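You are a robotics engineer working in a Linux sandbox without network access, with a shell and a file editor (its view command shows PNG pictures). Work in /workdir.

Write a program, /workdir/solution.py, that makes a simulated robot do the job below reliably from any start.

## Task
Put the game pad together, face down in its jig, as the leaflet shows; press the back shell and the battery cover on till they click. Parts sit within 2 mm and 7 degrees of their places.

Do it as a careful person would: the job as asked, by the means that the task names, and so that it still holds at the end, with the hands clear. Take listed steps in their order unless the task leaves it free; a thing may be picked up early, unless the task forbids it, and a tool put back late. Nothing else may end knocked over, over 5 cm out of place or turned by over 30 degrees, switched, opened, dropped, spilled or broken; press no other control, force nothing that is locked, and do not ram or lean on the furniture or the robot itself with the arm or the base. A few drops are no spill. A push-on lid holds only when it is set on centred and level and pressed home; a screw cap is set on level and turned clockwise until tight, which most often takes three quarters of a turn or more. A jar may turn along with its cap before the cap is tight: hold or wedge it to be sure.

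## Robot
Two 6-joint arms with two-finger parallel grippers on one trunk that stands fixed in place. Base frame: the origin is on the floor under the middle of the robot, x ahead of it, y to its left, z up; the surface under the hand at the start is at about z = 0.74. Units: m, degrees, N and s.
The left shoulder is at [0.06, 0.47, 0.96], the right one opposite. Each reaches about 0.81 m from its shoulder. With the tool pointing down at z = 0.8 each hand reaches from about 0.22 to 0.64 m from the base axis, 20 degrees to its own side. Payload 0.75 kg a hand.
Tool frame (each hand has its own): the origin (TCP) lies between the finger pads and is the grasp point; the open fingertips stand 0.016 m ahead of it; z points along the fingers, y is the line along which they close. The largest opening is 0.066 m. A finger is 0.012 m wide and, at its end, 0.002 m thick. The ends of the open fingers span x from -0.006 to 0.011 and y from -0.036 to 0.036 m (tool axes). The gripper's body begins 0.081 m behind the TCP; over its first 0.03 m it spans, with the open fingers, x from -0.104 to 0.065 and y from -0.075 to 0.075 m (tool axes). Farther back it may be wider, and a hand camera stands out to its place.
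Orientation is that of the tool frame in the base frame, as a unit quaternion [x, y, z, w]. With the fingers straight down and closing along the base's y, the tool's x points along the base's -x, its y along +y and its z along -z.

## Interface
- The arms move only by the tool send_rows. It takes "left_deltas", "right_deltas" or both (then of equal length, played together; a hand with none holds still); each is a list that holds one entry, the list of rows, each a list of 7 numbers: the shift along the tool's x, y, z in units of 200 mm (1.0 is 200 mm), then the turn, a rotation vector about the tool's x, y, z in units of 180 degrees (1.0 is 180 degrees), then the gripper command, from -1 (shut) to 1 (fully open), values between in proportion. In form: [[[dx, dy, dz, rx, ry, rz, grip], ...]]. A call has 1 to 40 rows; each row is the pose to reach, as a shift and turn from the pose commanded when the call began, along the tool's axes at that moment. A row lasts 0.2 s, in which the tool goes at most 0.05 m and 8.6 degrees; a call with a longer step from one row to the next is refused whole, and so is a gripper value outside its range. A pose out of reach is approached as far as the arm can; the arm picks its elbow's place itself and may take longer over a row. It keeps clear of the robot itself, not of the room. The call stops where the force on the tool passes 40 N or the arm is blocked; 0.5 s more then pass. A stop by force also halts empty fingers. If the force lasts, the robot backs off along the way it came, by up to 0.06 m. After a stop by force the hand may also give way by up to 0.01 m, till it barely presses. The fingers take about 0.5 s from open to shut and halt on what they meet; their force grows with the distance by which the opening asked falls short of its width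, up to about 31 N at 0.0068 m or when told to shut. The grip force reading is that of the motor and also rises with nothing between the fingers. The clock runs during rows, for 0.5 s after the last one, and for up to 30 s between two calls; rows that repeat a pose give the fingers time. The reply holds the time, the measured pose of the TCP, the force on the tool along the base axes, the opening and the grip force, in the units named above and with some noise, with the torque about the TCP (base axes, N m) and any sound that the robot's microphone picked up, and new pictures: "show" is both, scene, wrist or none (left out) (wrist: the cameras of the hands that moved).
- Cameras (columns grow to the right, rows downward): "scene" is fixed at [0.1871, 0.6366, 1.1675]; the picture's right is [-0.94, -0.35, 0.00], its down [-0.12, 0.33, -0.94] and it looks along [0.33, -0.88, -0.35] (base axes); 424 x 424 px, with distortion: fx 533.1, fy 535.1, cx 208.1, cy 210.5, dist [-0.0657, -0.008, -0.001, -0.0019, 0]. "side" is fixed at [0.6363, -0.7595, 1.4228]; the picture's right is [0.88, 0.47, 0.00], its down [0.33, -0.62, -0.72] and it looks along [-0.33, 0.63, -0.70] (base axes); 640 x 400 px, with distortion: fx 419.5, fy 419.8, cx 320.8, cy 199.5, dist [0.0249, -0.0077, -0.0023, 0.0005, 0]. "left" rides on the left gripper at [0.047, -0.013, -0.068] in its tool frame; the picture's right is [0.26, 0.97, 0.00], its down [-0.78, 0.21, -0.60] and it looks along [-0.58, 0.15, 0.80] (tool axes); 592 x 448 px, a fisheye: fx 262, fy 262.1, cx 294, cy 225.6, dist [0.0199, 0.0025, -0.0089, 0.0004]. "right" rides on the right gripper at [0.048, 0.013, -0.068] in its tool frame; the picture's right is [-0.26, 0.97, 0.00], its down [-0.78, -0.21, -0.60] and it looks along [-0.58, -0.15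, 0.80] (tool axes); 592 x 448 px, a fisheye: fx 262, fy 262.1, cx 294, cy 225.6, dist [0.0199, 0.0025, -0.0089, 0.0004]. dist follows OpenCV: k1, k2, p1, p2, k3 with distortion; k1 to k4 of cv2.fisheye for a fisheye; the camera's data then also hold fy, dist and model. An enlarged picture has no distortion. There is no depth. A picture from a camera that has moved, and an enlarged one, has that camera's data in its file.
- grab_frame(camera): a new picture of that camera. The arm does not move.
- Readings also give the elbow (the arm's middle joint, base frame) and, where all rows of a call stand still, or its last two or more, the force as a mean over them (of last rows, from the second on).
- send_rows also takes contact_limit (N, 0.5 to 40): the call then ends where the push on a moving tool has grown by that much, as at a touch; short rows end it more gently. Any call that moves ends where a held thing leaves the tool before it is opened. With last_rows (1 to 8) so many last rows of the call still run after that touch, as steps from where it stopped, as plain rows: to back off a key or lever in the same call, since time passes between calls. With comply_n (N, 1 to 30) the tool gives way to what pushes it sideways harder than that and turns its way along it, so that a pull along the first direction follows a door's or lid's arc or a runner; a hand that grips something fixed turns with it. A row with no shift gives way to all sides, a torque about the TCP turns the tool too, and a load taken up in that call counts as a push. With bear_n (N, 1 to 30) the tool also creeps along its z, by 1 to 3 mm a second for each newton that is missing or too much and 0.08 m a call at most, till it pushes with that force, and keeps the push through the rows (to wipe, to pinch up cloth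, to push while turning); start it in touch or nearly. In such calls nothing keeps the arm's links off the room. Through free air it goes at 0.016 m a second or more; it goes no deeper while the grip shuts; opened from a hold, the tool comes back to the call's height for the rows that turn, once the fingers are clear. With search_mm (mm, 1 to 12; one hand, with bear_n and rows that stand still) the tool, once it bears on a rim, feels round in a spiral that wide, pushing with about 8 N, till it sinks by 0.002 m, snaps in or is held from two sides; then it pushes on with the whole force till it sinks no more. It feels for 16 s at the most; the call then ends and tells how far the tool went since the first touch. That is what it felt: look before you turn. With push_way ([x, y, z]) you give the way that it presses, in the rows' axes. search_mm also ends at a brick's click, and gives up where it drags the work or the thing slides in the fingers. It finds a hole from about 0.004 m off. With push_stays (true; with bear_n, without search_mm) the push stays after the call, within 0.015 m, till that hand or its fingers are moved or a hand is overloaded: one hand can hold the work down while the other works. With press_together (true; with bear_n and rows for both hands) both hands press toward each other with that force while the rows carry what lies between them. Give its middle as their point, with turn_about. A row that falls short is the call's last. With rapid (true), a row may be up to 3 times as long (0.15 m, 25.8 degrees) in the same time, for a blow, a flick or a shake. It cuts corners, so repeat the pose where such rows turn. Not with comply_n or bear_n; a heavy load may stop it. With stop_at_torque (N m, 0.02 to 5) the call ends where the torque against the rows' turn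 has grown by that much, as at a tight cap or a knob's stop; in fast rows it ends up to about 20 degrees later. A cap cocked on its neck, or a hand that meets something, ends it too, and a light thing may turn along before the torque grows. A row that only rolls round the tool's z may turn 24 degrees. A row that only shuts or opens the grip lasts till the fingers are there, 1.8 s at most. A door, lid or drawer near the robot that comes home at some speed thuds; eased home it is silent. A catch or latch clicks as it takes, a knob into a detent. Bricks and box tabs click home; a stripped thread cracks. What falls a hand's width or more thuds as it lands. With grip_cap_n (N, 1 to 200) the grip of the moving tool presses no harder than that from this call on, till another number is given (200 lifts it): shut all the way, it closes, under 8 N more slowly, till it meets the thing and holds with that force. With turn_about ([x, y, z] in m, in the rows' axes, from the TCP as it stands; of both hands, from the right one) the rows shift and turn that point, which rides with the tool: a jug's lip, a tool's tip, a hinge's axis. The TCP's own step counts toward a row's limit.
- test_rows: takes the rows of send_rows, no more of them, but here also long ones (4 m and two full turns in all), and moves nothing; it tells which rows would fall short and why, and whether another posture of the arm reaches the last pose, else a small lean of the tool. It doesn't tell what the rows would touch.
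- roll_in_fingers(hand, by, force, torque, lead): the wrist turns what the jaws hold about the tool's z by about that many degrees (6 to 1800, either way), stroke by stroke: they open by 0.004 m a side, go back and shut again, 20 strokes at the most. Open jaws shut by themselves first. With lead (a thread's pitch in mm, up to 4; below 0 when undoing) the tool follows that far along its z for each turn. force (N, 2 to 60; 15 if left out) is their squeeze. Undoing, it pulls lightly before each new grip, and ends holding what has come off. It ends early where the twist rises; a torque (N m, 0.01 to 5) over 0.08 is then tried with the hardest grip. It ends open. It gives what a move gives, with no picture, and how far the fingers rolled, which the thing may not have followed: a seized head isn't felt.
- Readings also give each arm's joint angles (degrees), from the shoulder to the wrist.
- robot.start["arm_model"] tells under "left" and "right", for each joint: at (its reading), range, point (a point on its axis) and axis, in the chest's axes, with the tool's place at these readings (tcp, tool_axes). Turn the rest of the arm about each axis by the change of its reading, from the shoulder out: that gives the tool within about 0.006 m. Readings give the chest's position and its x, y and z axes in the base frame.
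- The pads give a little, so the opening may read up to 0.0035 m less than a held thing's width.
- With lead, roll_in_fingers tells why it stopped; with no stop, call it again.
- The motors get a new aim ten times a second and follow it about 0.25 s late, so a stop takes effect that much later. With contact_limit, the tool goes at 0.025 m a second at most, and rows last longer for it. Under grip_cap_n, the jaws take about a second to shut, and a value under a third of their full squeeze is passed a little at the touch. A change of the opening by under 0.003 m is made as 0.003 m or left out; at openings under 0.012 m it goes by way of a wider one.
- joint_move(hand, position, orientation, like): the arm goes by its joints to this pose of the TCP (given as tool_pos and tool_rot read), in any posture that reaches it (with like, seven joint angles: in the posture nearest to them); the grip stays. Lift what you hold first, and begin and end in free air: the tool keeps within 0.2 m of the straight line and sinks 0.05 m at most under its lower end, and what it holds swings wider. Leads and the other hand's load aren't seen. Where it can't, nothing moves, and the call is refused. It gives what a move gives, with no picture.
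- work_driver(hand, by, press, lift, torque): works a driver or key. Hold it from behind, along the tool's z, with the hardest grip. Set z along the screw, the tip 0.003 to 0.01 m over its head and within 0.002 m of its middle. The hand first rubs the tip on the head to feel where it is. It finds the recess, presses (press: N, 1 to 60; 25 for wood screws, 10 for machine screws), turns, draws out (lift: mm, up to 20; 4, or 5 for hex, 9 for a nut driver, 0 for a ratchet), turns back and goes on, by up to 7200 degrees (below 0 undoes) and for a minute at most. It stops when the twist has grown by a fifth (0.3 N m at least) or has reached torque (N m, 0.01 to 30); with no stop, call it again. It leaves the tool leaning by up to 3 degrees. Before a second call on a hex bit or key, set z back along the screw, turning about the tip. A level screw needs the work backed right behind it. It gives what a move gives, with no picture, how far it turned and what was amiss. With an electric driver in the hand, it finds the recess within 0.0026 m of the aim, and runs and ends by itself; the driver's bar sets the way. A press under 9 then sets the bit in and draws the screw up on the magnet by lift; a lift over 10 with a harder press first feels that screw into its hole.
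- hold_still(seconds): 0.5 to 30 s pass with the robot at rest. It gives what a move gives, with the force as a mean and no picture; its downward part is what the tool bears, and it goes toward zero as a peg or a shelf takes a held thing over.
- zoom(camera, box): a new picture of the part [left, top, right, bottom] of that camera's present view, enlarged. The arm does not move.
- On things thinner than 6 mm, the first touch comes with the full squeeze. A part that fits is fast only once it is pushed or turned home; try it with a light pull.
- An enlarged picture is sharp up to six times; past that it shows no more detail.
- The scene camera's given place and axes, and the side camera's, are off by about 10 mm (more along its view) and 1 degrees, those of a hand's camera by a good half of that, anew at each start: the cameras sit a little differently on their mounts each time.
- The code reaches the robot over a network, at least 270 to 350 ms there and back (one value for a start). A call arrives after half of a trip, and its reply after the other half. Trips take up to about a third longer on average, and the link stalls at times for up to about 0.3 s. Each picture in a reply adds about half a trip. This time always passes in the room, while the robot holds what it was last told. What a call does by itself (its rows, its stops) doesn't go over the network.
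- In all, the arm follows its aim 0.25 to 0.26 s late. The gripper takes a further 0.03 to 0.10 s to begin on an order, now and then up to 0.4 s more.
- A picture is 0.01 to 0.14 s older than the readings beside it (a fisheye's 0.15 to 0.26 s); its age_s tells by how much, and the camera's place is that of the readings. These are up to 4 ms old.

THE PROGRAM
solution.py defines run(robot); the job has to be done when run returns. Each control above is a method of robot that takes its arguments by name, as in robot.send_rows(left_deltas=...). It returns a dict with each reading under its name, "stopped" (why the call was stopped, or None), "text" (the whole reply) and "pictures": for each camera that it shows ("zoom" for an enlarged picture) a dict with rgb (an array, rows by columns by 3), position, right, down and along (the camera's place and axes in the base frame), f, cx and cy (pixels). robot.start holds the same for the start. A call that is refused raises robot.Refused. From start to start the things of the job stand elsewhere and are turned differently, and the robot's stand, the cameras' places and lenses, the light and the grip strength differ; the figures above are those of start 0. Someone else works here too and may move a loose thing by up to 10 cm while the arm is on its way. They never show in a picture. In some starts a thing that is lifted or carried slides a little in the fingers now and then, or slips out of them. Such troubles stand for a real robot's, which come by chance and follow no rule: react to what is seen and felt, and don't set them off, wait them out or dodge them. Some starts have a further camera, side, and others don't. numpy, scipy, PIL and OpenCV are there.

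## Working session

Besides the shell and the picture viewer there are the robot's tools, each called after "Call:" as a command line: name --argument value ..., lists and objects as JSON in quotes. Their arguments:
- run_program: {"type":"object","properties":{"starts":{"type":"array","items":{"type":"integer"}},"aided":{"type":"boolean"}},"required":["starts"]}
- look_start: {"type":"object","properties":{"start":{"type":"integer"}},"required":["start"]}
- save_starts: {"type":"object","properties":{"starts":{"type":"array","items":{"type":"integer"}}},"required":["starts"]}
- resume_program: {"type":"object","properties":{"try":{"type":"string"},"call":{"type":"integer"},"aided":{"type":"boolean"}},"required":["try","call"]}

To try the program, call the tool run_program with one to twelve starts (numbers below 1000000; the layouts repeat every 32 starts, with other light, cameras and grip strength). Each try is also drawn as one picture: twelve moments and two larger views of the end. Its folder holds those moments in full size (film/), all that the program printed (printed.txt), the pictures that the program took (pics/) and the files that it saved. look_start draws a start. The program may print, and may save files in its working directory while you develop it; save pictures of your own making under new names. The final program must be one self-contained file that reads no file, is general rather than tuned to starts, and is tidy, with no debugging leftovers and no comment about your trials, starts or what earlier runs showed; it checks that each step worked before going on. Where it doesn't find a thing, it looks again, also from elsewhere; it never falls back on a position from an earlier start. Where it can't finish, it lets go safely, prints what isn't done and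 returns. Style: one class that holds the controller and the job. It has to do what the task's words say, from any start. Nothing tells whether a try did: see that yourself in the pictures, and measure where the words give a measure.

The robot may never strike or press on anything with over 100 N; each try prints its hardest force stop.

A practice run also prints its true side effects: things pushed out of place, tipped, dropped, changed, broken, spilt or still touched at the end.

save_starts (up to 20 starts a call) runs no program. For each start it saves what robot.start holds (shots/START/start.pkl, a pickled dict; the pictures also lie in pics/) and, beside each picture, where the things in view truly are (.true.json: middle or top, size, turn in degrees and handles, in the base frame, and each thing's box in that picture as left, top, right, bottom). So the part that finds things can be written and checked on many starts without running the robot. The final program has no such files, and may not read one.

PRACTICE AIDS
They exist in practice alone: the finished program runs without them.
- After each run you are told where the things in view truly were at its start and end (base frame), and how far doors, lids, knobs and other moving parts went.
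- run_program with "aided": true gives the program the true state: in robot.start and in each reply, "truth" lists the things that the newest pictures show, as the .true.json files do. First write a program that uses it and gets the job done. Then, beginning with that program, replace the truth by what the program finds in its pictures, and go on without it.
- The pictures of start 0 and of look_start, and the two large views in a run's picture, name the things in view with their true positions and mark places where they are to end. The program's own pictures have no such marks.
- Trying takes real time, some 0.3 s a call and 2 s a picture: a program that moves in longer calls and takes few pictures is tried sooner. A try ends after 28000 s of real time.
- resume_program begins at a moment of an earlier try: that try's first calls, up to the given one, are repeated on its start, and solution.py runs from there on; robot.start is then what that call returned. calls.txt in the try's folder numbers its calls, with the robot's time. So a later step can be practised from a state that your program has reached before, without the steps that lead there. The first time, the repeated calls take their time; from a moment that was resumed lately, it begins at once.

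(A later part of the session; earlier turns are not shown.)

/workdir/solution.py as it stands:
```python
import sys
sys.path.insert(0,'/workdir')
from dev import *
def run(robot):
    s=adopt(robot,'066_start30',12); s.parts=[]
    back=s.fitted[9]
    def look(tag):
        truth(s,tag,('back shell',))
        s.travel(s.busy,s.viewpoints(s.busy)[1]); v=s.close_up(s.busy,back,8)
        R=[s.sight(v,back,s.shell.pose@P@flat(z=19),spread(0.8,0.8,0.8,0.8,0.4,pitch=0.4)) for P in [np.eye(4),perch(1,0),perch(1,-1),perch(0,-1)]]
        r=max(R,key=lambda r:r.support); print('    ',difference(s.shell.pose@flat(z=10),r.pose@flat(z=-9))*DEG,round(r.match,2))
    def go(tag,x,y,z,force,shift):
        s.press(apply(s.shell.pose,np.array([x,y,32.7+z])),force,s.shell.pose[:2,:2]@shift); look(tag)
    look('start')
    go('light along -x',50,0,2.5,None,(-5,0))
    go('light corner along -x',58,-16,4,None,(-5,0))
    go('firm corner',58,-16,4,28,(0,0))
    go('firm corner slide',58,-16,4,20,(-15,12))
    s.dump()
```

View /workdir/pics/m1.png

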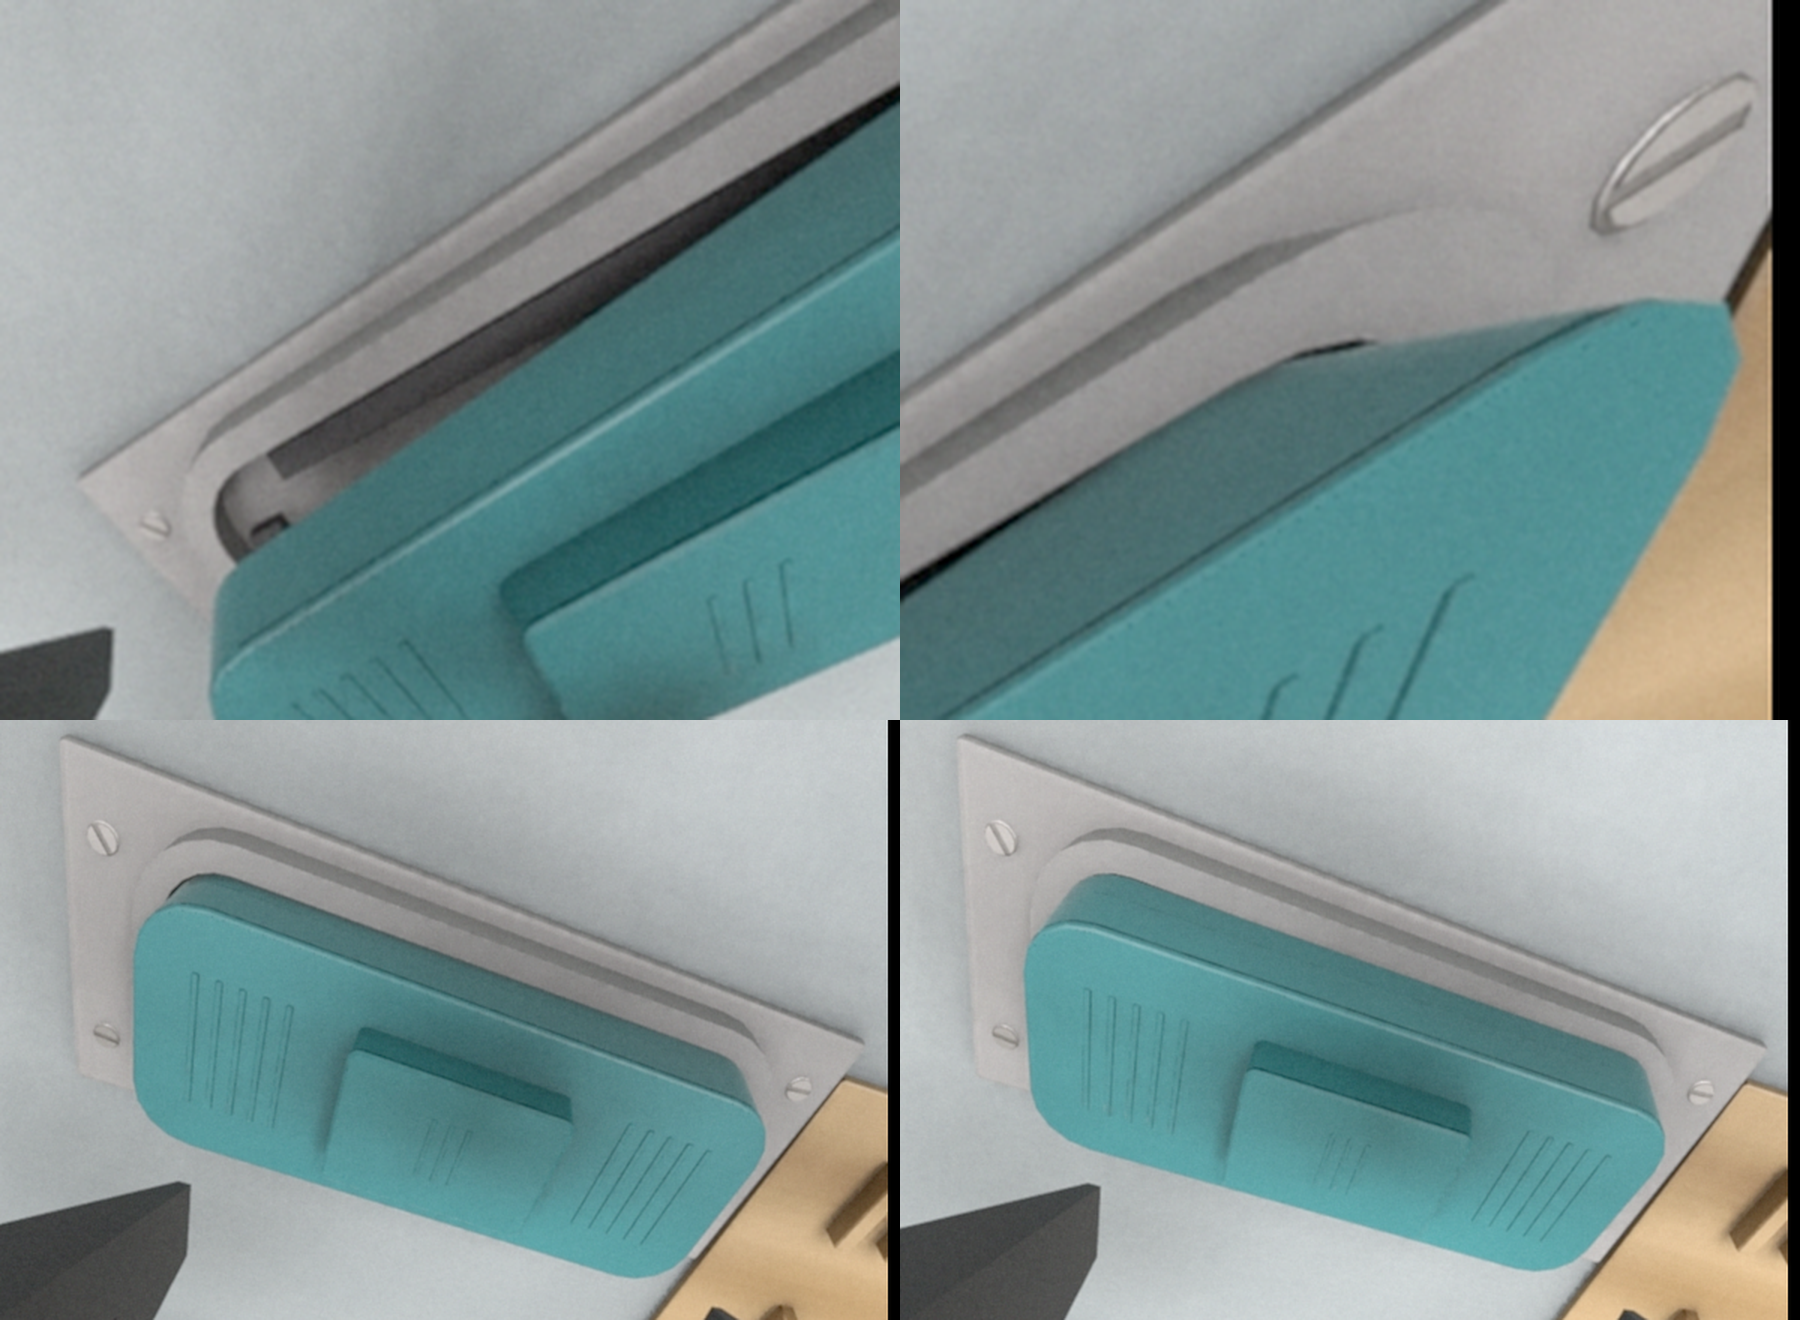

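```bash
cd /workdir && cp solution.py exp_last.py && cp old/core_065.py solution.py && wc -l core.py && sed -n 1,330p core.py
```

```text
1746 core.py
"""Put the game pad together in its jig.

Lengths are in millimetres. A pose is a 4 x 4 matrix; a part's frame lies in the middle of its
underside, with x along its length and z up. A hand's frame lies between the ends of its
fingers, with the axes of the tool.
"""
from collections import Counter
from contextlib import suppress
from itertools import product
from types import SimpleNamespace as Record

import cv2
import numpy as np
from numpy.linalg import inv, norm
from scipy import ndimage
from scipy.optimize import least_squares, linprog
from scipy.spatial import ConvexHull
from scipy.spatial.transform import Rotation


# ---------------------------------------------------------------------------- geometry

def rotation(vector):
    return cv2.Rodrigues(np.array(vector, float))[0]


def pose(position=(0, 0, 0), axes=np.eye(3)):
    matrix = np.eye(4)
    matrix[:3, :3], matrix[:3, 3] = axes, position
    return matrix


def flat(x=0, y=0, z=0, yaw=0):
    """A level pose, turned by yaw degrees."""
    return pose((x, y, z), rotation((0, 0, np.radians(yaw))))


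def downward(position, heading, tilt):
    """A hand pose with the fingers leaning from straight down toward the heading."""
    return flat(*position, heading) @ pose(axes=rotation((0, -np.radians(tilt), 0)) @ np.diag([-1.0, 1.0, -1.0]))


def step(change):
    """The pose for a small shift and rotation vector."""
    return pose(change[:3], rotation(change[3:]))


def difference(start, end):
    """The shift and rotation vector from start to end, in the axes of start."""
    relative = inv(start) @ end
    return np.r_[relative[:3, 3], Rotation.from_matrix(relative[:3, :3]).as_rotvec()]


def apply(matrix, points):
    return points @ matrix[:3, :3].T + matrix[:3, 3]


def spread(x, y, z, tilt, yaw, pitch=None):
    """The covariance of a pose from its standard deviations in millimetres and degrees."""
    return np.diag(np.r_[x, y, z, np.radians([tilt, pitch or tilt, yaw])] ** 2)


def carry_spread(covariance, placed):
    """The covariance of a pose in its own axes, from that of the frame in which it is placed."""
    back = placed[:3, :3].T
    adjoint = np.block([[back, back @ np.cross(placed[:3, 3], np.eye(3))], [np.zeros((3, 3)), back]])
    return adjoint @ covariance @ adjoint.T


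def lean(matrix):
    """By how many degrees a pose's z leans from the upright."""
    return np.degrees(np.arccos(np.clip(matrix[..., 2, 2], -1, 1)))


def yaw_of(matrix):
    """By how many degrees a pose's x is turned about the upright."""
    return np.degrees(np.arctan2(matrix[1, 0], matrix[0, 0]))


def lowest_tip(hand):
    """The height of the lowest corner of the fingertips."""
    return hand[2, 3] - 5 * abs(hand[2, 0])


def wrap(angle):
    return (angle + np.pi) % (2 * np.pi) - np.pi


def ramp(value, low, high):
    return np.clip((value - low) / (high - low), 0, 1)


def merit(fit):
    return fit.good, fit.fair, fit.score


def disc(radius):
    return cv2.getStructuringElement(cv2.MORPH_ELLIPSE, (2 * radius + 1,) * 2)


def outline(length, width, radius, z, at=(0, 0), corner_points=9):
    """The points of a level rectangle with round corners."""
    points = []
    for quarter, signs in enumerate([(1, 1), (-1, 1), (-1, -1), (1, -1)]):
        angles = (quarter + np.linspace(0, 1, corner_points)) * np.pi / 2
        centre = np.multiply(signs, (length / 2 - radius, width / 2 - radius)) + at
        points.append(centre + radius * np.c_[np.cos(angles), np.sin(angles)])
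    points = np.vstack(points)
    return np.c_[points, np.full(len(points), z)]


def circle(radius, z, at=(0, 0)):
    return outline(2 * radius, 2 * radius, radius, z, at)


def solid(*outlines, hollow=False):
    """The convex body round some outlines. A hollow one hides nothing."""
    points = np.vstack(outlines)
    planes = np.unique(ConvexHull(points).equations.round(5), axis=0)
    return Record(points=points, planes=planes, hollow=hollow)


def block(length, width, radius, bottom, top, at=(0, 0), bevels=(0, 0), corner_points=9, hollow=False):
    """An upright body, bevelled at the bottom and at the top."""
    levels = [(bevels[0], bottom), (0, bottom + bevels[0]), (0, top - bevels[1]), (bevels[1], top)]
    return solid(*[outline(length - 2 * inset, width - 2 * inset, max(radius - inset, 0.3 * radius), z, at,
                           corner_points) for inset, z in levels], hollow=hollow)


def peg(radius, bottom, top, at=(0, 0), bevels=(0, 0)):
    return block(2 * radius, 2 * radius, radius, bottom, top, at, bevels)


def surface(shape, placed):
    """The corner points of a shape at a pose."""
    return apply(placed, np.vstack([body.points for body in shape.solids]))


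def postures(shape):
    """The poses in which a shape can rest on level ground, with its middle over the origin; upright first."""
    profile = surface(shape, np.eye(4))[:, 1:]
    hull, poses = ConvexHull(profile), []
    for (y, z, offset), (a, b) in zip(hull.equations, hull.simplices):
        if y > -0.01 and norm(profile[a] - profile[b]) > 5.5:
            axes = rotation((-np.arctan2(y, -z), 0, 0))
            poses.append(pose((0, -axes[1, 2] * shape.size[2] / 2, -offset), axes))
    return sorted(poses, key=lean)


def perch(x, y):
    """The front shell's pose in the jig when its side or corner toward x and y rests on the jig's rim."""
    rise = 4.9 / (abs(x) + abs(y))
    return flat(z=12.45) @ step((0, 0, 0, rise * y / 58, -rise * x / 146, 0)) @ flat(z=-10)


# ---------------------------------------------------------------------------- the parts

PINS = [(-24, -18), (24, -18), (-60, 18), (60, 18)]
CATCHES = [(14, 3, (0, -26)), (14, 3, (0, 26)), (3, 14, (-70, 0)), (3, 14, (70, 0))]
DIAMOND = np.array([(12, 0), (0, 12), (-12, 0), (0, -12)])
CROSS = [(x, y) for a, b in [(1, 0), (0, 1), (-1, 0), (0, -1)]
         for x, y in np.array([(13.88, -4.88), (13.88, 4.88), (4.88, 4.88)]) @ [(a, b), (-b, a)]]


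# Solids give a part's outline. Marks are borders of its colour and creases are other sharp edges.
SHAPES = {
    'front shell': Record(
        size=(146, 58, 19),
        solids=[block(146, 58, 14.1, 14.9, 19, hollow=True)]
        + [solid(circle(1.5, 18.7, at), circle(1.5, 25.5, at), circle(0.6, 28, at)) for at in PINS],
        marks=[circle(5.64, 16, at) for at in DIAMOND + (42, 0)] + [circle(3.87, 16, (x, -6)) for x in (-9, 9)]
        + [np.array([(x - 42, y, 16) for x, y in CROSS])],
        creases=[outline(142, 54, 12.1, 19)]),
    'button': Record(
        size=(13, 13, 11.5), marks=[], creases=[circle(6.62, 11), circle(6.62, 8.9), circle(4, 0)],
        solids=[peg(6.62, 8.9, 11.6, bevels=(0, 0.6)), solid(circle(4, 0), circle(5.3, 1.6), circle(5.3, 8.9))]),
    'key': Record(
        size=(31, 31, 11.5), marks=[], creases=[circle(15.55, 10.8)],
        solids=[peg(15.55, 8.5, 11.5, bevels=(0, 0.7))]
        + [block(*sides, 0.1, 0, 8.5, bevels=(0.9, 0), corner_points=2) for sides in [(27.1, 9.1), (9.1, 27.1)]]),
    'strip': Record(
        size=(32, 11, 10.4), marks=[], creases=[outline(31.85, 11, 3, 10.1)],
        solids=[block(31.85, 11, 3, 8, 10.4, bevels=(0.4, 0.3))]
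        + [peg(3.55, 0, 8, (x, 0), bevels=(0.6, 0)) for x in (-9, 9)]),
    'rubber': Record(
        size=(44, 44, 4), solids=[block(43.9, 43.9, 5.1, 0, 2.45)], creases=[outline(43.9, 43.9, 5.1, 2.45)],
        marks=[circle(2.62, 3.25, at) for at in DIAMOND] + [circle(2, 2.45, (x, -x)) for x in (-18, 18)]),
    'board': Record(
        size=(132, 46, 7), solids=[block(132.1, 45.9, 6, 0.9, 1.5)], creases=[],
        marks=[circle(2, 1.5, at) for at in PINS]),
    'back shell': Record(
        size=(146, 58, 18),
        solids=[block(146, 58, 14.1, 0, 13.7, bevels=(0, 0.3)), block(46, 29.9, 2, 13.7, 18, hollow=True)],
        marks=[outline(5.1, 6.1, 0.1, 13.9, (x, 0)) for x in (-6.5, 6.5)],
        creases=[outline(42, 26, 0.3, 18), outline(145.7, 57.7, 14, 13.6)]),
    'battery': Record(
        size=(41, 25, 9), marks=[], creases=[],
        solids=[block(40.75, 24.8, 0.9, 0, 9, bevels=(0.7, 0.7), corner_points=2)]),
    'cover': Record(
        size=(50, 34, 12), marks=[], creases=[outline(46.4, 30.4, 0.5, 0), outline(50.3, 34.3, 2.6, 10.5)],
        solids=[block(50.3, 34.3, 2.6, 0, 11.9, bevels=(0, 0.8))]),
}

# What each kind of part looks like: its shape and its colour.
KINDS = {
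    'front shell': ('front shell', 'teal'), 'direction key': ('key', 'dark'), 'start strip': ('strip', 'dark'),
    'orange button': ('button', 'orange'), 'cream button': ('button', 'cream'), 'rubber': ('rubber', 'white'),
    'board': ('board', 'green'), 'back shell': ('back shell', 'teal'), 'battery': ('battery', 'yellow'),
    'cover': ('cover', 'teal'),
}

TOPPLING = ('direction key', 'start strip', 'orange button', 'cream button', 'cover')

# The turns at which a part has the same outline, though its holes lie elsewhere.
LIKE_TURNS = dict.fromkeys(KINDS, (0,)) | {'rubber': (0, 90), 'board': (0, 180)}

# The jig with the front shell in it, from the outside in, for keeping the fingers clear.
JIG = [outline(193.5, 79.2, 2, 4.8), outline(158.8, 70.8, 18, 14.9), outline(146, 58, 14, 19), outline(142, 54, 12, 16),
       *[outline(length, width, 0.5, 23, at) for length, width, at in CATCHES], *[circle(1.5, 28, at) for at in PINS]]

FLOOR = block(146, 58, 14, 1, 16)

# How each shape may be gripped: the force, the heights of the fingertips in its frame (the first is
# preferred) and the grips, each as the hand's heading, the width between the fingers and a shift along the heading.
ALL_ROUND = range(0, 360, 15)
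GRIPS = {
    'button': (24, (6.4, 7.5, 8.7), [(heading, 13, 0) for heading in ALL_ROUND]),
    'key': (24, (6.6, 7.5, 8.5), [(heading, 31, 0) for heading in ALL_ROUND]),
    'strip': (24, (6, 7, 8), [(90, 32, 0), (90, 32, 2.5), (270, 32, 0), (270, 32, 2.5), (0, 11, 0), (180, 11, 0)]),
    'rubber': (12, (-2, 0), [(heading, 44, shift) for heading in (0, 90, 180, 270) for shift in (0, -8)]),
    'board': (16, (-2, 0), [(heading, 46, shift) for heading in (0, 180) for shift in (18, -18, -35)]),
    'back shell': (16, (6,), [(heading, 58, shift) for heading in (0, 180) for shift in (0, -15, -30)]),
    'battery': (16, (4.5,), [(0, 25, 0), (90, 41, 0), (180, 25, 0), (270, 41, 0)]),
    'cover': (12, (5,), [(0, 34, 0), (90, 50, 0), (180, 34, 0), (270, 50, 0)]),
}

# Where each shape may be pressed on.
PRESS_SPOTS = {
    'button': [(x, y, 11.5) for x, y in DIAMOND / 4], 'key': [(x, y, 11.5) for x, y in DIAMOND / 2],
    'front shell': [(-8, 12, 16), (8, 12, 16)], 'strip': [(-7, 0, 10.4), (7, 0, 10.4)],
    'rubber': [(-10, 10, 2.5), (10, -10, 2.5)], 'board': [(-48, -4, 1.5), (48, -4, 1.5)],
    'back shell': [(0, 0, 13.9), (-50, 0, 13.7), (50, 0, 13.7)], 'battery': [(-10, 0, 9), (10, 0, 9)],
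    'cover': [(0, 0, 11.9), (-14, 0, 11.9), (14, 0, 11.9)],
}

# The leaflet's steps: the part, what it goes onto, its seat there, the turns at which it fits,
# how far above the seat it begins to engage and whether it has to click.
STEPS = [Record(kind=kind, base=base, seat=seat, turns=turns, entry=entry, clicks=clicks)
         for kind, base, seat, turns, entry, clicks in [
    ('direction key', 'front shell', flat(-42, 0, 7.5), (0, 90, 180, 270), 8.5, False),
    ('start strip', 'front shell', flat(0, -6, 8), (0, 180), 8, False),
    ('orange button', 'front shell', flat(30, 0, 7.4), ALL_ROUND, 8.6, False),
    ('orange button', 'front shell', flat(42, -12, 7.4), ALL_ROUND, 8.6, False),
    ('cream button', 'front shell', flat(42, 12, 7.4), ALL_ROUND, 8.6, False),
    ('cream button', 'front shell', flat(54, 0, 7.4), ALL_ROUND, 8.6, False),
    ('rubber', 'front shell', flat(-42, 0, 19), (0, 180), 9, False),
    ('rubber', 'front shell', flat(42, 0, 19), (90, 270), 9, False),
    ('board', 'front shell', flat(0, 0, 23), (0,), 5, False),
    ('back shell', 'front shell', flat(0, 0, 19), (0, 180), 4.5, True),
    ('battery', 'back shell', flat(0, 0, 13.9), (0, 180), 4.1, False),
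    ('cover', 'back shell', flat(0, 0, 13.7), (0, 180), 4.5, True),
]]

TABLE_HEIGHT = 740.0
REST_HEIGHT = 13.5
WORK_RADIUS = 420.0                                          # how far from the jig parts are sought and laid
MAP_CORNER, MAP_SIZE = np.array([200, -560]), (600, 1120)    # the top view: 1 mm a cell, rows along x
JOINTS = [0, 1, 3, 4, 5, 6]                                  # the readings that belong to real joints
SHOULDER, BEND, WRIST = 1, 4, [3, 4, 5]
FULL_OPENING = 66.0
VIEW_SHIFTS = [(0, 0), (-55, -35), (35, 55)]                 # for each round of wide pictures
WRIST_TO_TIPS = 216.0
ARM_LENGTH = 606.0
PICK_GAP, RELEASE_GAP = 9.0, 4.0                             # how much wider than a part the fingers open
GOOD_MATCH, FAIR_MATCH = 0.84, 0.7                           # shares of a part's edges that a picture must show
CROSSING = 70.0                                              # at this height a held part clears the game pad
TOPPLED = 35.0                                               # degrees of lean
RIGHTING_TILTS = range(-40, 60, 10)
RELAY_COST = 9.0
MAX_REACH = 585.0                                            # from the shoulder to the wrist
LEEWAY = 10.0                                                # by how much an arm may exceed its limits at need
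SHOULDER_LEVEL = np.radians(80.5)                            # the shoulder's reading with the upper arm level
TRUNK_FRONT = 258.0                                          # how far ahead a low hand must stay


class Unreachable(RuntimeError):
    """The arm cannot take a pose."""


class GamePadAssembler:
    """Controls both arms and does the job."""

    def __init__(self, robot):
        self.robot = robot
        self.arms = [self.describe_arm(name) for name in ('left', 'right')]
        self.busy = self.arms[1]  # the arm that has the middle of the table
        self.table = TABLE_HEIGHT
        self.shell = None       # the front shell's record, as for a part
        self.parts = []         # the loose ones
        self.fitted = []
        self.sightings = []     # (arm, joint angles, pose of the shell in the camera's frame)
        self.clicked = False    # whether a catch was heard to take since the last part was picked up
        self.perched = False    # whether the game pad was last seen resting on the jig's rim
        self.misses = 0         # how often in a row the hand has failed to pick up a part
        self.mat = None         # which map cells belong to the work area
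        self.clutter = None     # how high the things that are no parts may stand, per map cell

    # ------------------------------------------------------------------------ kinematics

    def describe_arm(self, name):
        start = self.robot.start
        model, chest = start['arm_model'][name], np.array(start['chest position'])
        axes = np.array(model['axis'])[JOINTS]
        points = (np.array(model['point'])[JOINTS] + chest) * 1000
        arm = Record(
            name=name, side=1 if name == 'left' else -1, axes=axes / norm(axes, axis=1)[:, None], points=points,
            shoulder=points[1], zero=np.radians(model['at'])[JOINTS], limits=np.radians(model['range'])[JOINTS],
            home=pose((model['tcp'] + chest) * 1000, Rotation.from_matrix(np.transpose(model['tool_axes'])).as_matrix()),
            aim=None, grip=FULL_OPENING, bias=np.zeros(6), slack=np.zeros(6), errors=np.zeros(12), white=None)
        arm.limits[3], arm.limits[BEND, 0] = (-2, 2), np.radians(6)    # a straight wrist may flip over
        self.read(arm, start)
        picture = start['pictures'][name]
        camera = Rotation.from_matrix(np.transpose([picture['right'], picture['down'], picture['along']]))
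        arm.mount = inv(self.forward(arm, arm.q)[0]) @ pose(np.multiply(picture['position'], 1000), camera.as_matrix())
        arm.tips = inv(arm.mount) @ flat(3, 0, 16)
        return arm

    @staticmethod
    def forward(arm, q):
        """The tool's pose and Jacobian at the given joint readings."""
```

```bash
cd /workdir && sed -n 330,760p core.py
```

```text
        """The tool's pose and Jacobian at the given joint readings."""
        chain, axes, points = np.eye(4), [], []
        for axis, point, angle in zip(arm.axes, arm.points, q - arm.zero):
            axes.append(chain[:3, :3] @ axis)
            points.append(apply(chain, point))
            turn = rotation(axis * angle)
            chain = chain @ pose(point - turn @ point, turn)
        tool = chain @ arm.home
        return tool, np.vstack([np.cross(axes, tool[:3, 3] - points).T, np.transpose(axes)])

    def tool_error(self, arm, q, goal):
        tool, jacobian = self.forward(arm, q)
        turn = Rotation.from_matrix(goal[:3, :3] @ tool[:3, :3].T).as_rotvec()
        return np.r_[goal[:3, 3] - tool[:3, 3], turn], jacobian

    def inverse(self, arm, goal, q):
        for _ in range(30):
            error, jacobian = self.tool_error(arm, q, goal)
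            if norm(error[:3]) < 0.005 and norm(error[3:]) < 2e-5:
                return q
            change = np.linalg.lstsq(jacobian, error, rcond=1e-6)[0]
            q = q + change * min(1, 0.2 / np.abs(change).max())
        raise Unreachable('a pose is out of reach')

    def camera_pose(self, arm, q, errors=None):
        """Where the hand camera truly is, given the errors of the joints' zeros and of its mount."""
        errors = arm.errors if errors is None else errors
        return self.forward(arm, q + errors[:6])[0] @ arm.mount @ step(errors[6:])

    def hand_pose(self, arm):
        return self.camera_pose(arm, arm.q) @ arm.tips

    def joints_for(self, arm, hand, near):
        tool = hand @ inv(arm.mount @ step(arm.errors[6:]) @ arm.tips)
        q = self.inverse(arm, tool, near + arm.errors[:6]) - arm.errors[:6]
        if (q < np.minimum(arm.limits[:, 0], arm.q - 0.01)).any() or (q > np.maximum(arm.limits[:, 1], arm.q + 0.01)).any():
            raise Unreachable('a pose is beyond the range of a joint')
        return q

    @staticmethod
    def reach(arm, hands):
        """How far the wrist is from the shoulder at these hand poses."""
        return norm(hands[..., :3, 3] - WRIST_TO_TIPS * hands[..., :3, 2] - arm.shoulder, axis=-1)

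    @staticmethod
    def bearings(arm, hands):
        """The direction from the shoulder to the hand, and the hand's heading from that direction."""
        azimuth = np.arctan2(hands[..., 1, 3] - arm.shoulder[1], hands[..., 0, 3] - arm.shoulder[0])
        return azimuth, wrap(np.arctan2(-hands[..., 0, 1], hands[..., 1, 1]) - azimuth)

    def strain(self, arm, hands, leeway=0):
        """How awkward the hand poses are for the arm; infinite where it must not go."""
        reach, turn = self.reach(arm, hands), np.degrees(self.bearings(arm, hands)[1])
        wrist = hands[..., :3, 3] - WRIST_TO_TIPS * hands[..., :3, 2] - arm.shoulder
        out = norm(wrist[..., :2], axis=-1)
        elbow, rise = np.arccos(np.clip(reach / ARM_LENGTH, 0, 1)), np.arctan2(wrist[..., 2], out)
        outward = (wrist[..., :2] * hands[..., :2, 2]).sum(-1) / out
        bend = np.degrees(np.arctan2(-hands[..., 2, 2], outward) - elbow + rise - arm.errors[BEND])
        travel = np.degrees(arm.limits[SHOULDER, 1] + arm.errors[SHOULDER] - SHOULDER_LEVEL + elbow + rise)
        room = hands[..., 0, 3] - 110 * hands[..., 0, 2].clip(0) + 0.3 * (hands[..., 2, 3] - self.table) - TRUNK_FRONT
        cost = (((reach - 520).clip(0) / 20) ** 2 + (turn / 80) ** 2 + ((25 - bend).clip(0) / 10) ** 2
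                + (2 - travel).clip(0) ** 2 + ((20 - room).clip(0) / 8) ** 2)
        allowed = ((reach < MAX_REACH + leeway) & (np.abs(turn) < 135 + leeway) & (bend > 10 - leeway / 4) & (bend < 100)
                   & (travel > 0.8 - leeway / 12) & (room > -leeway / 3))
        return np.where(allowed, cost, np.inf)

    # ------------------------------------------------------------------------ motion

    def read(self, arm, reply):
        """Take the arm's state from a reply. The joint and tool readings together beat their rounding."""
        q = np.radians(reply[f'{arm.name}_joint angles'])[JOINTS]
        tool = pose(np.multiply(reply[f'{arm.name}_tool_pos'], 1000),
                    Rotation.from_quat(reply[f'{arm.name}_tool_rot']).as_matrix())
        error, jacobian = self.tool_error(arm, q, tool)
        weights = 1 / np.repeat([0.1, 7e-4], 3)
        system = np.vstack([jacobian * weights[:, None], np.eye(6) / 5.5e-4])
        arm.q = q + np.linalg.lstsq(system, np.r_[error * weights, np.zeros(6)], rcond=None)[0]
        arm.opening = reply[f'{arm.name}_opening'] * 1000

    def dead_band(self, arm, q):
        """How far each joint sags from its aim, and how far the aim must lead to overcome its friction."""
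        lever = norm((self.forward(arm, q)[0][:3, 3] - arm.shoulder)[:2]) / 1000
        sag = np.radians([0, 2.8 * lever, 0.32, 0, 0.07, 0]) + arm.bias
        return sag, np.radians([0.16, 0.55 + 1.3 * lever, 0.47, 0.1, 0.2, 0.15]) + arm.slack

    def take_aim(self, arm):
        """Command the arm to stay where it is, so that the commanded pose is known."""
        arm.aim = self.forward(arm, arm.q - self.dead_band(arm, arm.q)[0])[0]
        self.read(arm, self.robot.joint_move(hand=arm.name, position=(arm.aim[:3, 3] / 1000).tolist(),
                                             orientation=Rotation.from_matrix(arm.aim[:3, :3]).as_quat().tolist()))

    def unflip(self, arm):
        """Bring a wrist that has flipped over back to its usual posture, well above the table."""
        self.send(arm, [flat(z=100) @ arm.aim])
        usual = arm.q * (1, 1, 1, 1, -1, 1) - np.pi * np.sign(arm.q) * (0, 0, 0, 1, 0, 1)
        self.follow(arm, list(np.linspace(arm.q, usual, 24)), touching=True)

    def send(self, arm, aims, **options):
        """Play the tool poses as rows. Returns the last reply; a stop drops the rows after it."""
        rows = []
        for aim in aims:
            last = rows[-1] if rows else arm.aim
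            change = difference(last, aim)
            count = int(max(norm(change[:3]) / 45, norm(change[3:]) / 0.14)) + 1
            rows += [last @ step(change * (i + 1) / count) for i in range(count)]
        for batch in np.array_split(rows, -(-len(rows) // 40)):
            deltas = [[*(difference(arm.aim, row) / np.repeat([200, np.pi], 3)).tolist(),
                       2 * float(arm.grip) / FULL_OPENING - 1] for row in batch]
            reply = self.robot.send_rows(**{f'{arm.name}_deltas': [deltas]}, **options)
            self.read(arm, reply)
            self.clicked |= any(sound in reply['text'] for sound in ('snap', 'click'))
            arm.aim = batch[-1]
            astray = difference(self.forward(arm, arm.q)[0], arm.aim)
            if 'out of reach' in reply['text']:
                self.take_aim(arm)
                raise Unreachable('the arm falls short of a pose')
            if reply['stopped'] or norm(astray[:3]) > 60 or norm(astray[3:]) > 0.25:
                self.take_aim(arm)
                break
        return reply

    def drawn_in(self, arm, hand, *others):
        """The hand pose, drawn toward the shoulder if it lies beyond the usual reach and that of the other poses."""
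        excess = max(0, self.reach(arm, hand) - max(MAX_REACH, *self.reach(arm, np.array(others))))
        inward = (arm.shoulder - hand[:3, 3])[:2]
        return flat(*excess * inward / norm(inward)) @ hand

    def line(self, arm, start, end, pace):
        """Hand poses along a straight line, at most pace apart and closer toward its ends."""
        swing = sum(self.bearings(arm, end)) - sum(self.bearings(arm, start))
        tilt = difference(start, pose(axes=rotation((0, 0, -swing))) @ end)[3:]
        shift = end[:3, 3] - start[:3, 3]
        count = int(1.5 * max(norm(shift) / pace, abs(swing) / 0.12, norm(tilt) / 0.09)) + 1
        hands = [pose(start[:3, 3] + shift * share, rotation((0, 0, swing * share)) @ start[:3, :3] @ rotation(tilt * share))
                 for share in (1 - np.cos(np.linspace(0, np.pi, count + 1)[1:])) / 2]
        return np.array([self.drawn_in(arm, hand, start, end) for hand in hands])

    def route(self, arm, waypoints, pace):
        """Joint angles along straight lines through the hand poses."""
        path = [arm.q]
        for start, end in zip([self.hand_pose(arm), *waypoints], waypoints):
            for hand in self.line(arm, start, end, pace):
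                q = self.joints_for(arm, hand, path[-1])
                path += list(np.linspace(path[-1], q, int(np.abs(q - path[-1]).max() / 0.2) + 2)[1:])
        return path

    def follow(self, arm, path, touching, until=None):
        """Take the joints along a path, or only until a condition holds.

        The aim leads each joint by its friction. At the end it goes to the middle of the dead
        band, where the joint does not creep. Free moves also refine the dead band's model.
        """
        aims, lead = [], np.zeros(6)
        for before, q in zip(path, path[1:]):
            sag, band = self.dead_band(arm, q)
            lead = np.clip(lead + 15 * (q - before), -band, band)
            if not aims:
                aims.append(before - sag + 0.8 * lead)
            aims.append(q - sag + lead)
        aims += [aims[-1], path[-1] - sag]
        for stretch in np.array_split(aims, len(aims) // 4 if until else 1):
            reply = self.send(arm, [self.forward(arm, q)[0] for q in stretch])
            if until and (reply['stopped'] or until()):
                return self.follow(arm, [arm.q, arm.q], touching)
        if not touching and not reply['stopped']:
            miss = np.clip(arm.q - path[-1], -0.006, 0.006)
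            arm.bias += 0.15 * miss
            arm.slack = np.clip(arm.slack - 0.05 * miss * lead / band, -0.001, 0.003)
        return reply

    def move(self, arm, *waypoints, pace=35, touching=False):
        return self.follow(arm, self.route(arm, waypoints, pace), touching)

    def creep(self, arm, goal, point, joints, touching=False, stir=0, drift=(0, 0)):
        """Make a small move with only some joints, while friction holds the others.

        The point that rides with the hand goes where the goal pose has it; the wrist alone cannot
        set its height. With stir, the wrist then feels round in a spiral of that radius till the
        point sinks, and makes up for the drift that the soft arm shows when it presses on something.
        """
        hand = self.hand_pose(arm)
        now = apply(hand @ inv(goal), point)
        tool, jacobian = self.forward(arm, arm.q + arm.errors[:6])
        jacobian[:3] += np.cross(jacobian[3:].T, now - tool[:3, 3]).T

        def turns(change, moving):
            weights = np.array([1, 1, SHOULDER in moving, 12, 12, 60])
            return np.eye(6)[:, moving] @ np.linalg.pinv((jacobian[:, moving].T * weights).T) @ (change * weights)

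        def sunk():
            return apply(self.hand_pose(arm) @ inv(goal), point)[2] < point[2] + 1.2

        end = arm.q + turns(np.r_[point - now, hand[:3, :3] @ difference(hand, goal)[3:]], joints)
        path = list(np.linspace(arm.q, end, int(norm(point - now) / 1.5) + 2))
        if stir:
            turn = np.arange(32) / 8
            spiral = stir * np.interp(turn, (0, 1.5, 4), (0.3, 1, 0.1)) * np.exp(2j * np.pi * turn) - complex(*drift)
            path += [end + turns(np.r_[spot.real, spot.imag, np.zeros(4)], WRIST) for spot in spiral]
        return self.follow(arm, path, touching, sunk if stir else None)

    def travel(self, arm, goal, height=CROSSING):
        """Go to a pose, crossing the table with the fingertips at least that far above it.

        Where the wrist cannot swing straight round, it takes an easy posture on the way.
        """
        if arm.q[BEND] < 0:
            self.unflip(arm)
        here = self.hand_pose(arm)
        if norm((goal - here)[:2, 3]) < 15 and norm(difference(here, goal)[3:]) < 0.2:
            height = max(here[2, 3], goal[2, 3]) - self.table
        start, end = (self.drawn_in(arm, flat(z=max(0, self.table + height - hand[2, 3])) @ hand, hand)
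                      for hand in (here, goal))
        try:
            self.move(arm, start, end, goal)
        except Unreachable:
            middle = self.easiest_hand((start + end)[:3, 3] / 2 + (0, 0, 50), 0, [arm])[1]
            self.move(arm, start, middle, end, goal)

    def set_grip(self, arm, opening, **options):
        arm.grip = float(np.clip(opening, 0, FULL_OPENING))
        self.send(arm, [arm.aim], **options)

    def park(self, arm):
        self.travel(arm, downward((310, arm.side * 330, self.table + 190), 0, 0), 130)

    # ------------------------------------------------------------------------ pictures

    def photograph(self, arm, points=None):
        """A picture from the hand camera: the whole view, or enlarged round the given points."""
        if points is None:
            picture = self.robot.grab_frame(camera=arm.name)['pictures'][arm.name]
        else:
            wide = self.robot.start['pictures'][arm.name]
            height, width = wide['rgb'].shape[:2]
            pixels = self.project(Record(lens=wide), apply(inv(self.camera_pose(arm, arm.q)), points))
            low, high = np.clip([pixels.min(0), pixels.max(0)], (60, 0), (width - 60, height))
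            half = np.clip((high - low).max() / 2, 50, height / 2 - 20)
            centre = np.clip((low + high) / 2, half, np.subtract((width, height), half))
            box = [int(value) for value in np.r_[centre - half, centre + half]]
            picture = self.robot.zoom(camera=arm.name, box=box)['pictures']['zoom']
        return Record(arm=arm, q=arm.q, opening=arm.opening, lens=picture, rgb=picture['rgb'].astype(np.float32))

    @staticmethod
    def project(view, points):
        """The pixels of points that are given in the camera's frame."""
        lens = view.lens
        if lens.get('model') == 'fisheye':
            radius = np.maximum(norm(points[..., :2], axis=-1), 1e-9)
            angle = np.arctan2(radius, points[..., 2])
            scale = angle * np.polyval([*lens['dist'][::-1], 1], angle ** 2) / radius
        else:
            scale = 1 / np.maximum(points[..., 2], 1e-3)
        return points[..., :2] * scale[..., None] * lens['f'] + (lens['cx'], lens['cy'])

    @staticmethod
    def sample(image, pixels, border=cv2.BORDER_REPLICATE):
        return cv2.remap(image, pixels.astype(np.float32), None, cv2.INTER_LINEAR, borderMode=border)

    @staticmethod
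    def tints(rgb, blur=1.0):
        """The logarithms of red over green, of blue over green and of the brightness."""
        levels = np.log(cv2.GaussianBlur(rgb, (0, 0), blur) + 4)
        return np.dstack([levels[..., 0] - levels[..., 1], levels[..., 2] - levels[..., 1], levels.mean(2)])

    @staticmethod
    def commonest_tint(tints):
        """The tint that prevails among the bright pixels, which is the table's."""
        bright = tints[tints[:, 2] > np.percentile(tints[:, 2], 90) - 0.6]
        tint = np.median(bright, axis=0)
        for _ in range(5):
            tint = np.median(bright[norm(bright[:, :2] - tint[:2], axis=1) < 0.06], axis=0)
        return tint

    @staticmethod
    def colour_map(tints, colour):
        """How well each pixel matches a colour, from 0 to 1. The tints are relative to the table's."""
        red, blue, light = np.moveaxis(tints, 2, 0)
        warm = red - blue
        return {
            'table': lambda: ramp(np.hypot(red, blue), 0.05, 0.03) * ramp(light, -0.7, -0.5),
            'teal': lambda: ramp(red, -0.07, -0.16) * ramp(blue - 0.25 * red, -0.05, 0),
            'green': lambda: ramp(red, -0.04, -0.14) * ramp(blue - 0.25 * red, -0.02, -0.07),
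            'orange': lambda: ramp(red, 0.16, 0.26) * ramp(red + 0.7 * blue, 0.04, 0.1),
            'yellow': lambda: ramp(blue, -0.18, -0.3) * ramp(red + 0.6 * blue, 0, -0.05),
            'cream': lambda: ramp(warm + 0.4 * light.clip(0), 0.11, 0.17) * ramp(warm, 0.45, 0.35) * ramp(red, 0, 0.04),
            'white': lambda: ramp(red, 0.015, 0.035) * ramp(warm, 0.25, 0.15) * ramp(light, -0.5, -0.3),
            'dark': lambda: (ramp(light - 12 * red.clip(0, 0.05), -0.7, -0.85) * ramp(red, -0.14, -0.05)
                             * ramp(warm, 0.35, 0.2)),
        }[colour]().astype(np.float32)

    # ------------------------------------------------------------------------ fitting shapes to pictures

    @staticmethod
    def fingers(opening, length=60, margin=0.0):
        """The ends of both fingers, as bodies in the hand's frame."""
        corners = []
        for back in (-margin, length):
            near, far = 5.03 + 0.194 * back + margin, -5.03 - 0.342 * back - margin
            inner = opening / 2 - 0.08 + 0.095 * back - margin
            outer = opening / 2 + 1.42 + 0.459 * back + margin
            corners += [(x, y, -back) for x in (near, far) for y in (inner, outer)]
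        return [solid(np.multiply(corners, (1, side, 1))) for side in (1, -1)]

    @staticmethod
    def hidden(body, eye, points, behind=False):
        """Which points the body hides from the eye; with behind, also those that it stands behind."""
        normals, offsets = body.planes[:, :3], body.planes[:, 3] + 0.05
        slopes = (points - eye) @ normals.T
        crossings = -(normals @ eye + offsets) / np.where(np.abs(slopes) < 1e-9, 1e-9, slopes)
        enter = np.where(slopes < 0, crossings, 0).max(1)
        leave = np.where(slopes >= 0, crossings, np.inf).min(1)
        return enter < (leave if behind else np.minimum(leave, 1))

    def visible_edges(self, view, shape, placed, obstacles):
        """Points on the shape's edges that the camera sees at that pose in its frame.

        Returns the points, their pixels, the edges' normals in the picture (pointing away from
        the part's colour) and their types: 0 for an outline, 1 for a mark, 2 for a crease.
        """
        loops = []
        for body in shape.solids:
            rays = apply(placed, body.points)
            image = np.float32(rays[:, :2] / rays[:, 2:].clip(1))
            loops.append((body.points[cv2.convexHull(image, clockwise=True, returnPoints=False)[:, 0]], 0))
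        loops += [(loop[::-1], 1) for loop in shape.marks] + [(loop, 2) for loop in shape.creases]
        points, ahead, types = [], [], []
        for loop, kind in loops:
            loop = np.vstack([loop, loop[:1]])
            along = np.r_[0, np.cumsum(norm(np.diff(loop, axis=0), axis=1))]
            places = np.linspace(0.03, along[-1], int(np.clip(along[-1] / 0.8, 12, 200)), endpoint=False)
            for target, offset in ((points, 0), (ahead, 0.02)):
                target.append(np.transpose([np.interp(places + offset, along, column) for column in loop.T]))
            types.append(np.full(len(places), kind))
        points, ahead, types = np.vstack(points), np.vstack(ahead), np.concatenate(types)
        in_camera = apply(placed, points)
        pixels = self.project(view, in_camera)
        tangents = self.project(view, apply(placed, ahead)) - pixels
        normals = tangents[:, ::-1] * (-1, 1) / norm(tangents, axis=1)[:, None].clip(1e-9)
        seen = ((pixels > 4) & (pixels < np.subtract(view.rgb.shape[1::-1], 4))).all(1)
        for bodies, frame, behind in [(shape.solids, placed, False), *obstacles]:
            for body in bodies:
                if not body.hollow and seen.any():
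                    seen[seen] = ~self.hidden(body, inv(frame)[:3, 3], apply(inv(frame), in_camera[seen]), behind)
        return points[seen], pixels[seen], normals[seen], types[seen]

    def edge_offsets(self, image, pixels, normals, radius):
        """How far along its normal each edge truly lies, in pixels, and how distinct it is."""
        offsets = np.linspace(-1.3, 1.3, 41) * radius[:, None]
        profiles = np.mean([self.sample(image, (pixels + side * normals[:, ::-1] * (1, -1))[:, None]
                                        + offsets[..., None] * normals[:, None]) for side in (-1.5, 0, 1.5)], axis=0)
        if image.ndim == 2:
            response = ndimage.correlate1d(profiles, np.r_[np.ones(5), 0, -np.ones(5)] / 5, axis=1).clip(0)
        else:
            slopes = norm(np.gradient(profiles, axis=1), axis=2) / (offsets[:, 1:2] - offsets[:, :1])
            response = np.sqrt(slopes / 10)
        peaks = (response[:, 1:-1] >= response[:, 2:]) & (response[:, 1:-1] > response[:, :-2])
        nearness = np.exp(-(offsets / radius[:, None]) ** 2 * (0.5 if image.ndim == 2 else 1.0))
        scores = (response * nearness)[:, 1:-1] * peaks
        rows, best = np.arange(len(pixels)), scores.argmax(1) + 1
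        before, top, after = (response[rows, best + i] for i in (-1, 0, 1))
        fraction = np.clip(0.5 * (before - after) / np.minimum(before - 2 * top + after, -1e-6), -1, 1)
        return offsets[rows, best] + fraction * 0.065 * radius, ramp(top, 0.2, 0.6) * (scores.max(1) > 0)

    def refine(self, view, shape, start, guess, covariance, stages, obstacles):
        """Pull a shape's pose onto the picture's edges, in stages of (image, search radius).

        Returns the pose, the share of edge points that match and how many more match than miss.
        """
        placed, prior = start, inv(covariance)
        for image, radius in stages:
            points, pixels, normals, types = self.visible_edges(view, shape, placed, obstacles)
            if len(points) < 15:
                return Record(pose=guess, match=0.0, support=-np.inf)
            reach = np.maximum(radius * view.lens['f'] / apply(placed, points)[:, 2], 2.5)
            offsets, strength = self.edge_offsets(image, pixels, normals, reach)
            if image.ndim == 2:
                strength *= types <= (radius <= 4)
            strength *= min(1, (8 if radius > 1 else 50) / len(points))
            jacobian = np.transpose([((self.project(view, apply(placed @ step(change), points)) - pixels)
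                                      * normals).sum(1) for change in np.eye(6) * 1e-4]) * 1e4
            noise, change, pull = np.maximum(reach / 5, 0.7), np.zeros(6), prior @ difference(guess, placed)
            for softness in (4, 2, 1, 1, 1):
                misses = (offsets - jacobian @ change) / noise
                weights = strength / (1 + (misses / softness) ** 2) / noise ** 2
                change = np.linalg.solve((jacobian.T * weights) @ jacobian + prior, jacobian.T @ (weights * offsets) - pull)
            placed = placed @ step(change)
        matched = (strength > 0.3 * strength.max()) & (np.abs(misses) < 1.5)
        change = difference(guess, placed)
        return Record(pose=placed, match=matched.mean(), support=(2 * matched - 1).sum() - change @ prior @ change / 2)

    def fit(self, view, shape, colour, guess, covariance, obstacles=(), turns=(0,)):
        """Fit a shape to a picture, from a guess of its pose in the camera's frame.

        One search first follows the border of the part's colour, another only sharp edges. The
        better one is tried again at each of the turns (degrees) that the part may have. Besides
        what refine gives, the result tells how much of the part's top has the right colour.
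        """
        tints = self.tints(view.rgb, 1.5)
        tints -= np.r_[view.arm.white[:2], np.percentile(tints[..., 2], 80)].astype(np.float32)
        colours = self.colour_map(tints, colour)
        edges = cv2.GaussianBlur(np.sqrt(view.rgb / view.rgb.mean() * 30000), (0, 0), 0.8)
        doubt = np.sqrt(np.diag(covariance))
        widest = min(3 * doubt[:3].max() + doubt[3:].max() * shape.size[0], 0.7 * shape.size[0])
        fine = [(edges, radius) for radius in (1.2, 0.8, 0.5, 0.35, 0.3)]
        searches = [[(colours, radius) for radius in (30, 15, 15, 8, 8, 4, 4, 2) if radius <= widest],
                    [(edges, radius) for radius in (4, 4, 2.5, 2) if radius <= widest]]
        best = max((self.refine(view, shape, guess, guess, covariance, stages, obstacles)
                    for stages in [searches[0] + fine, searches[1] + fine, fine[1:]]), key=lambda result: result.support)
        others = [self.refine(view, shape, best.pose @ flat(yaw=turn), guess @ flat(yaw=turn), covariance, fine, obstacles)
                  for turn in turns[1:]]
        best = max([best, *others], key=lambda result: result.support)
        _, pixels, normals, types = self.visible_edges(view, shape, best.pose, obstacles)
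        inside = (pixels - normals * 1.5 * view.lens['f'] / best.pose[2, 3])[types == 0]
        best.tone = 1.0
        if len(inside):
            rim, middle = self.sample(colours, np.array([inside, (inside + inside.mean(0)) / 2])).mean(1)
            best.tone = min(rim, middle + 0.15)
        return best

    def finger_obstacles(self, view):
        return [(self.fingers(view.opening, margin=0.8), view.arm.tips, True)]

    @staticmethod
    def corners(shape, margin):
        length, width, height = shape.size
        return np.vstack([outline(length + 2 * margin, width + 2 * margin, width / 4 + margin, z, corner_points=3)
                          for z in (-margin / 2, height + margin / 2)])

    # ------------------------------------------------------------------------ finding things on the table

    def top_view(self, view, height):
```

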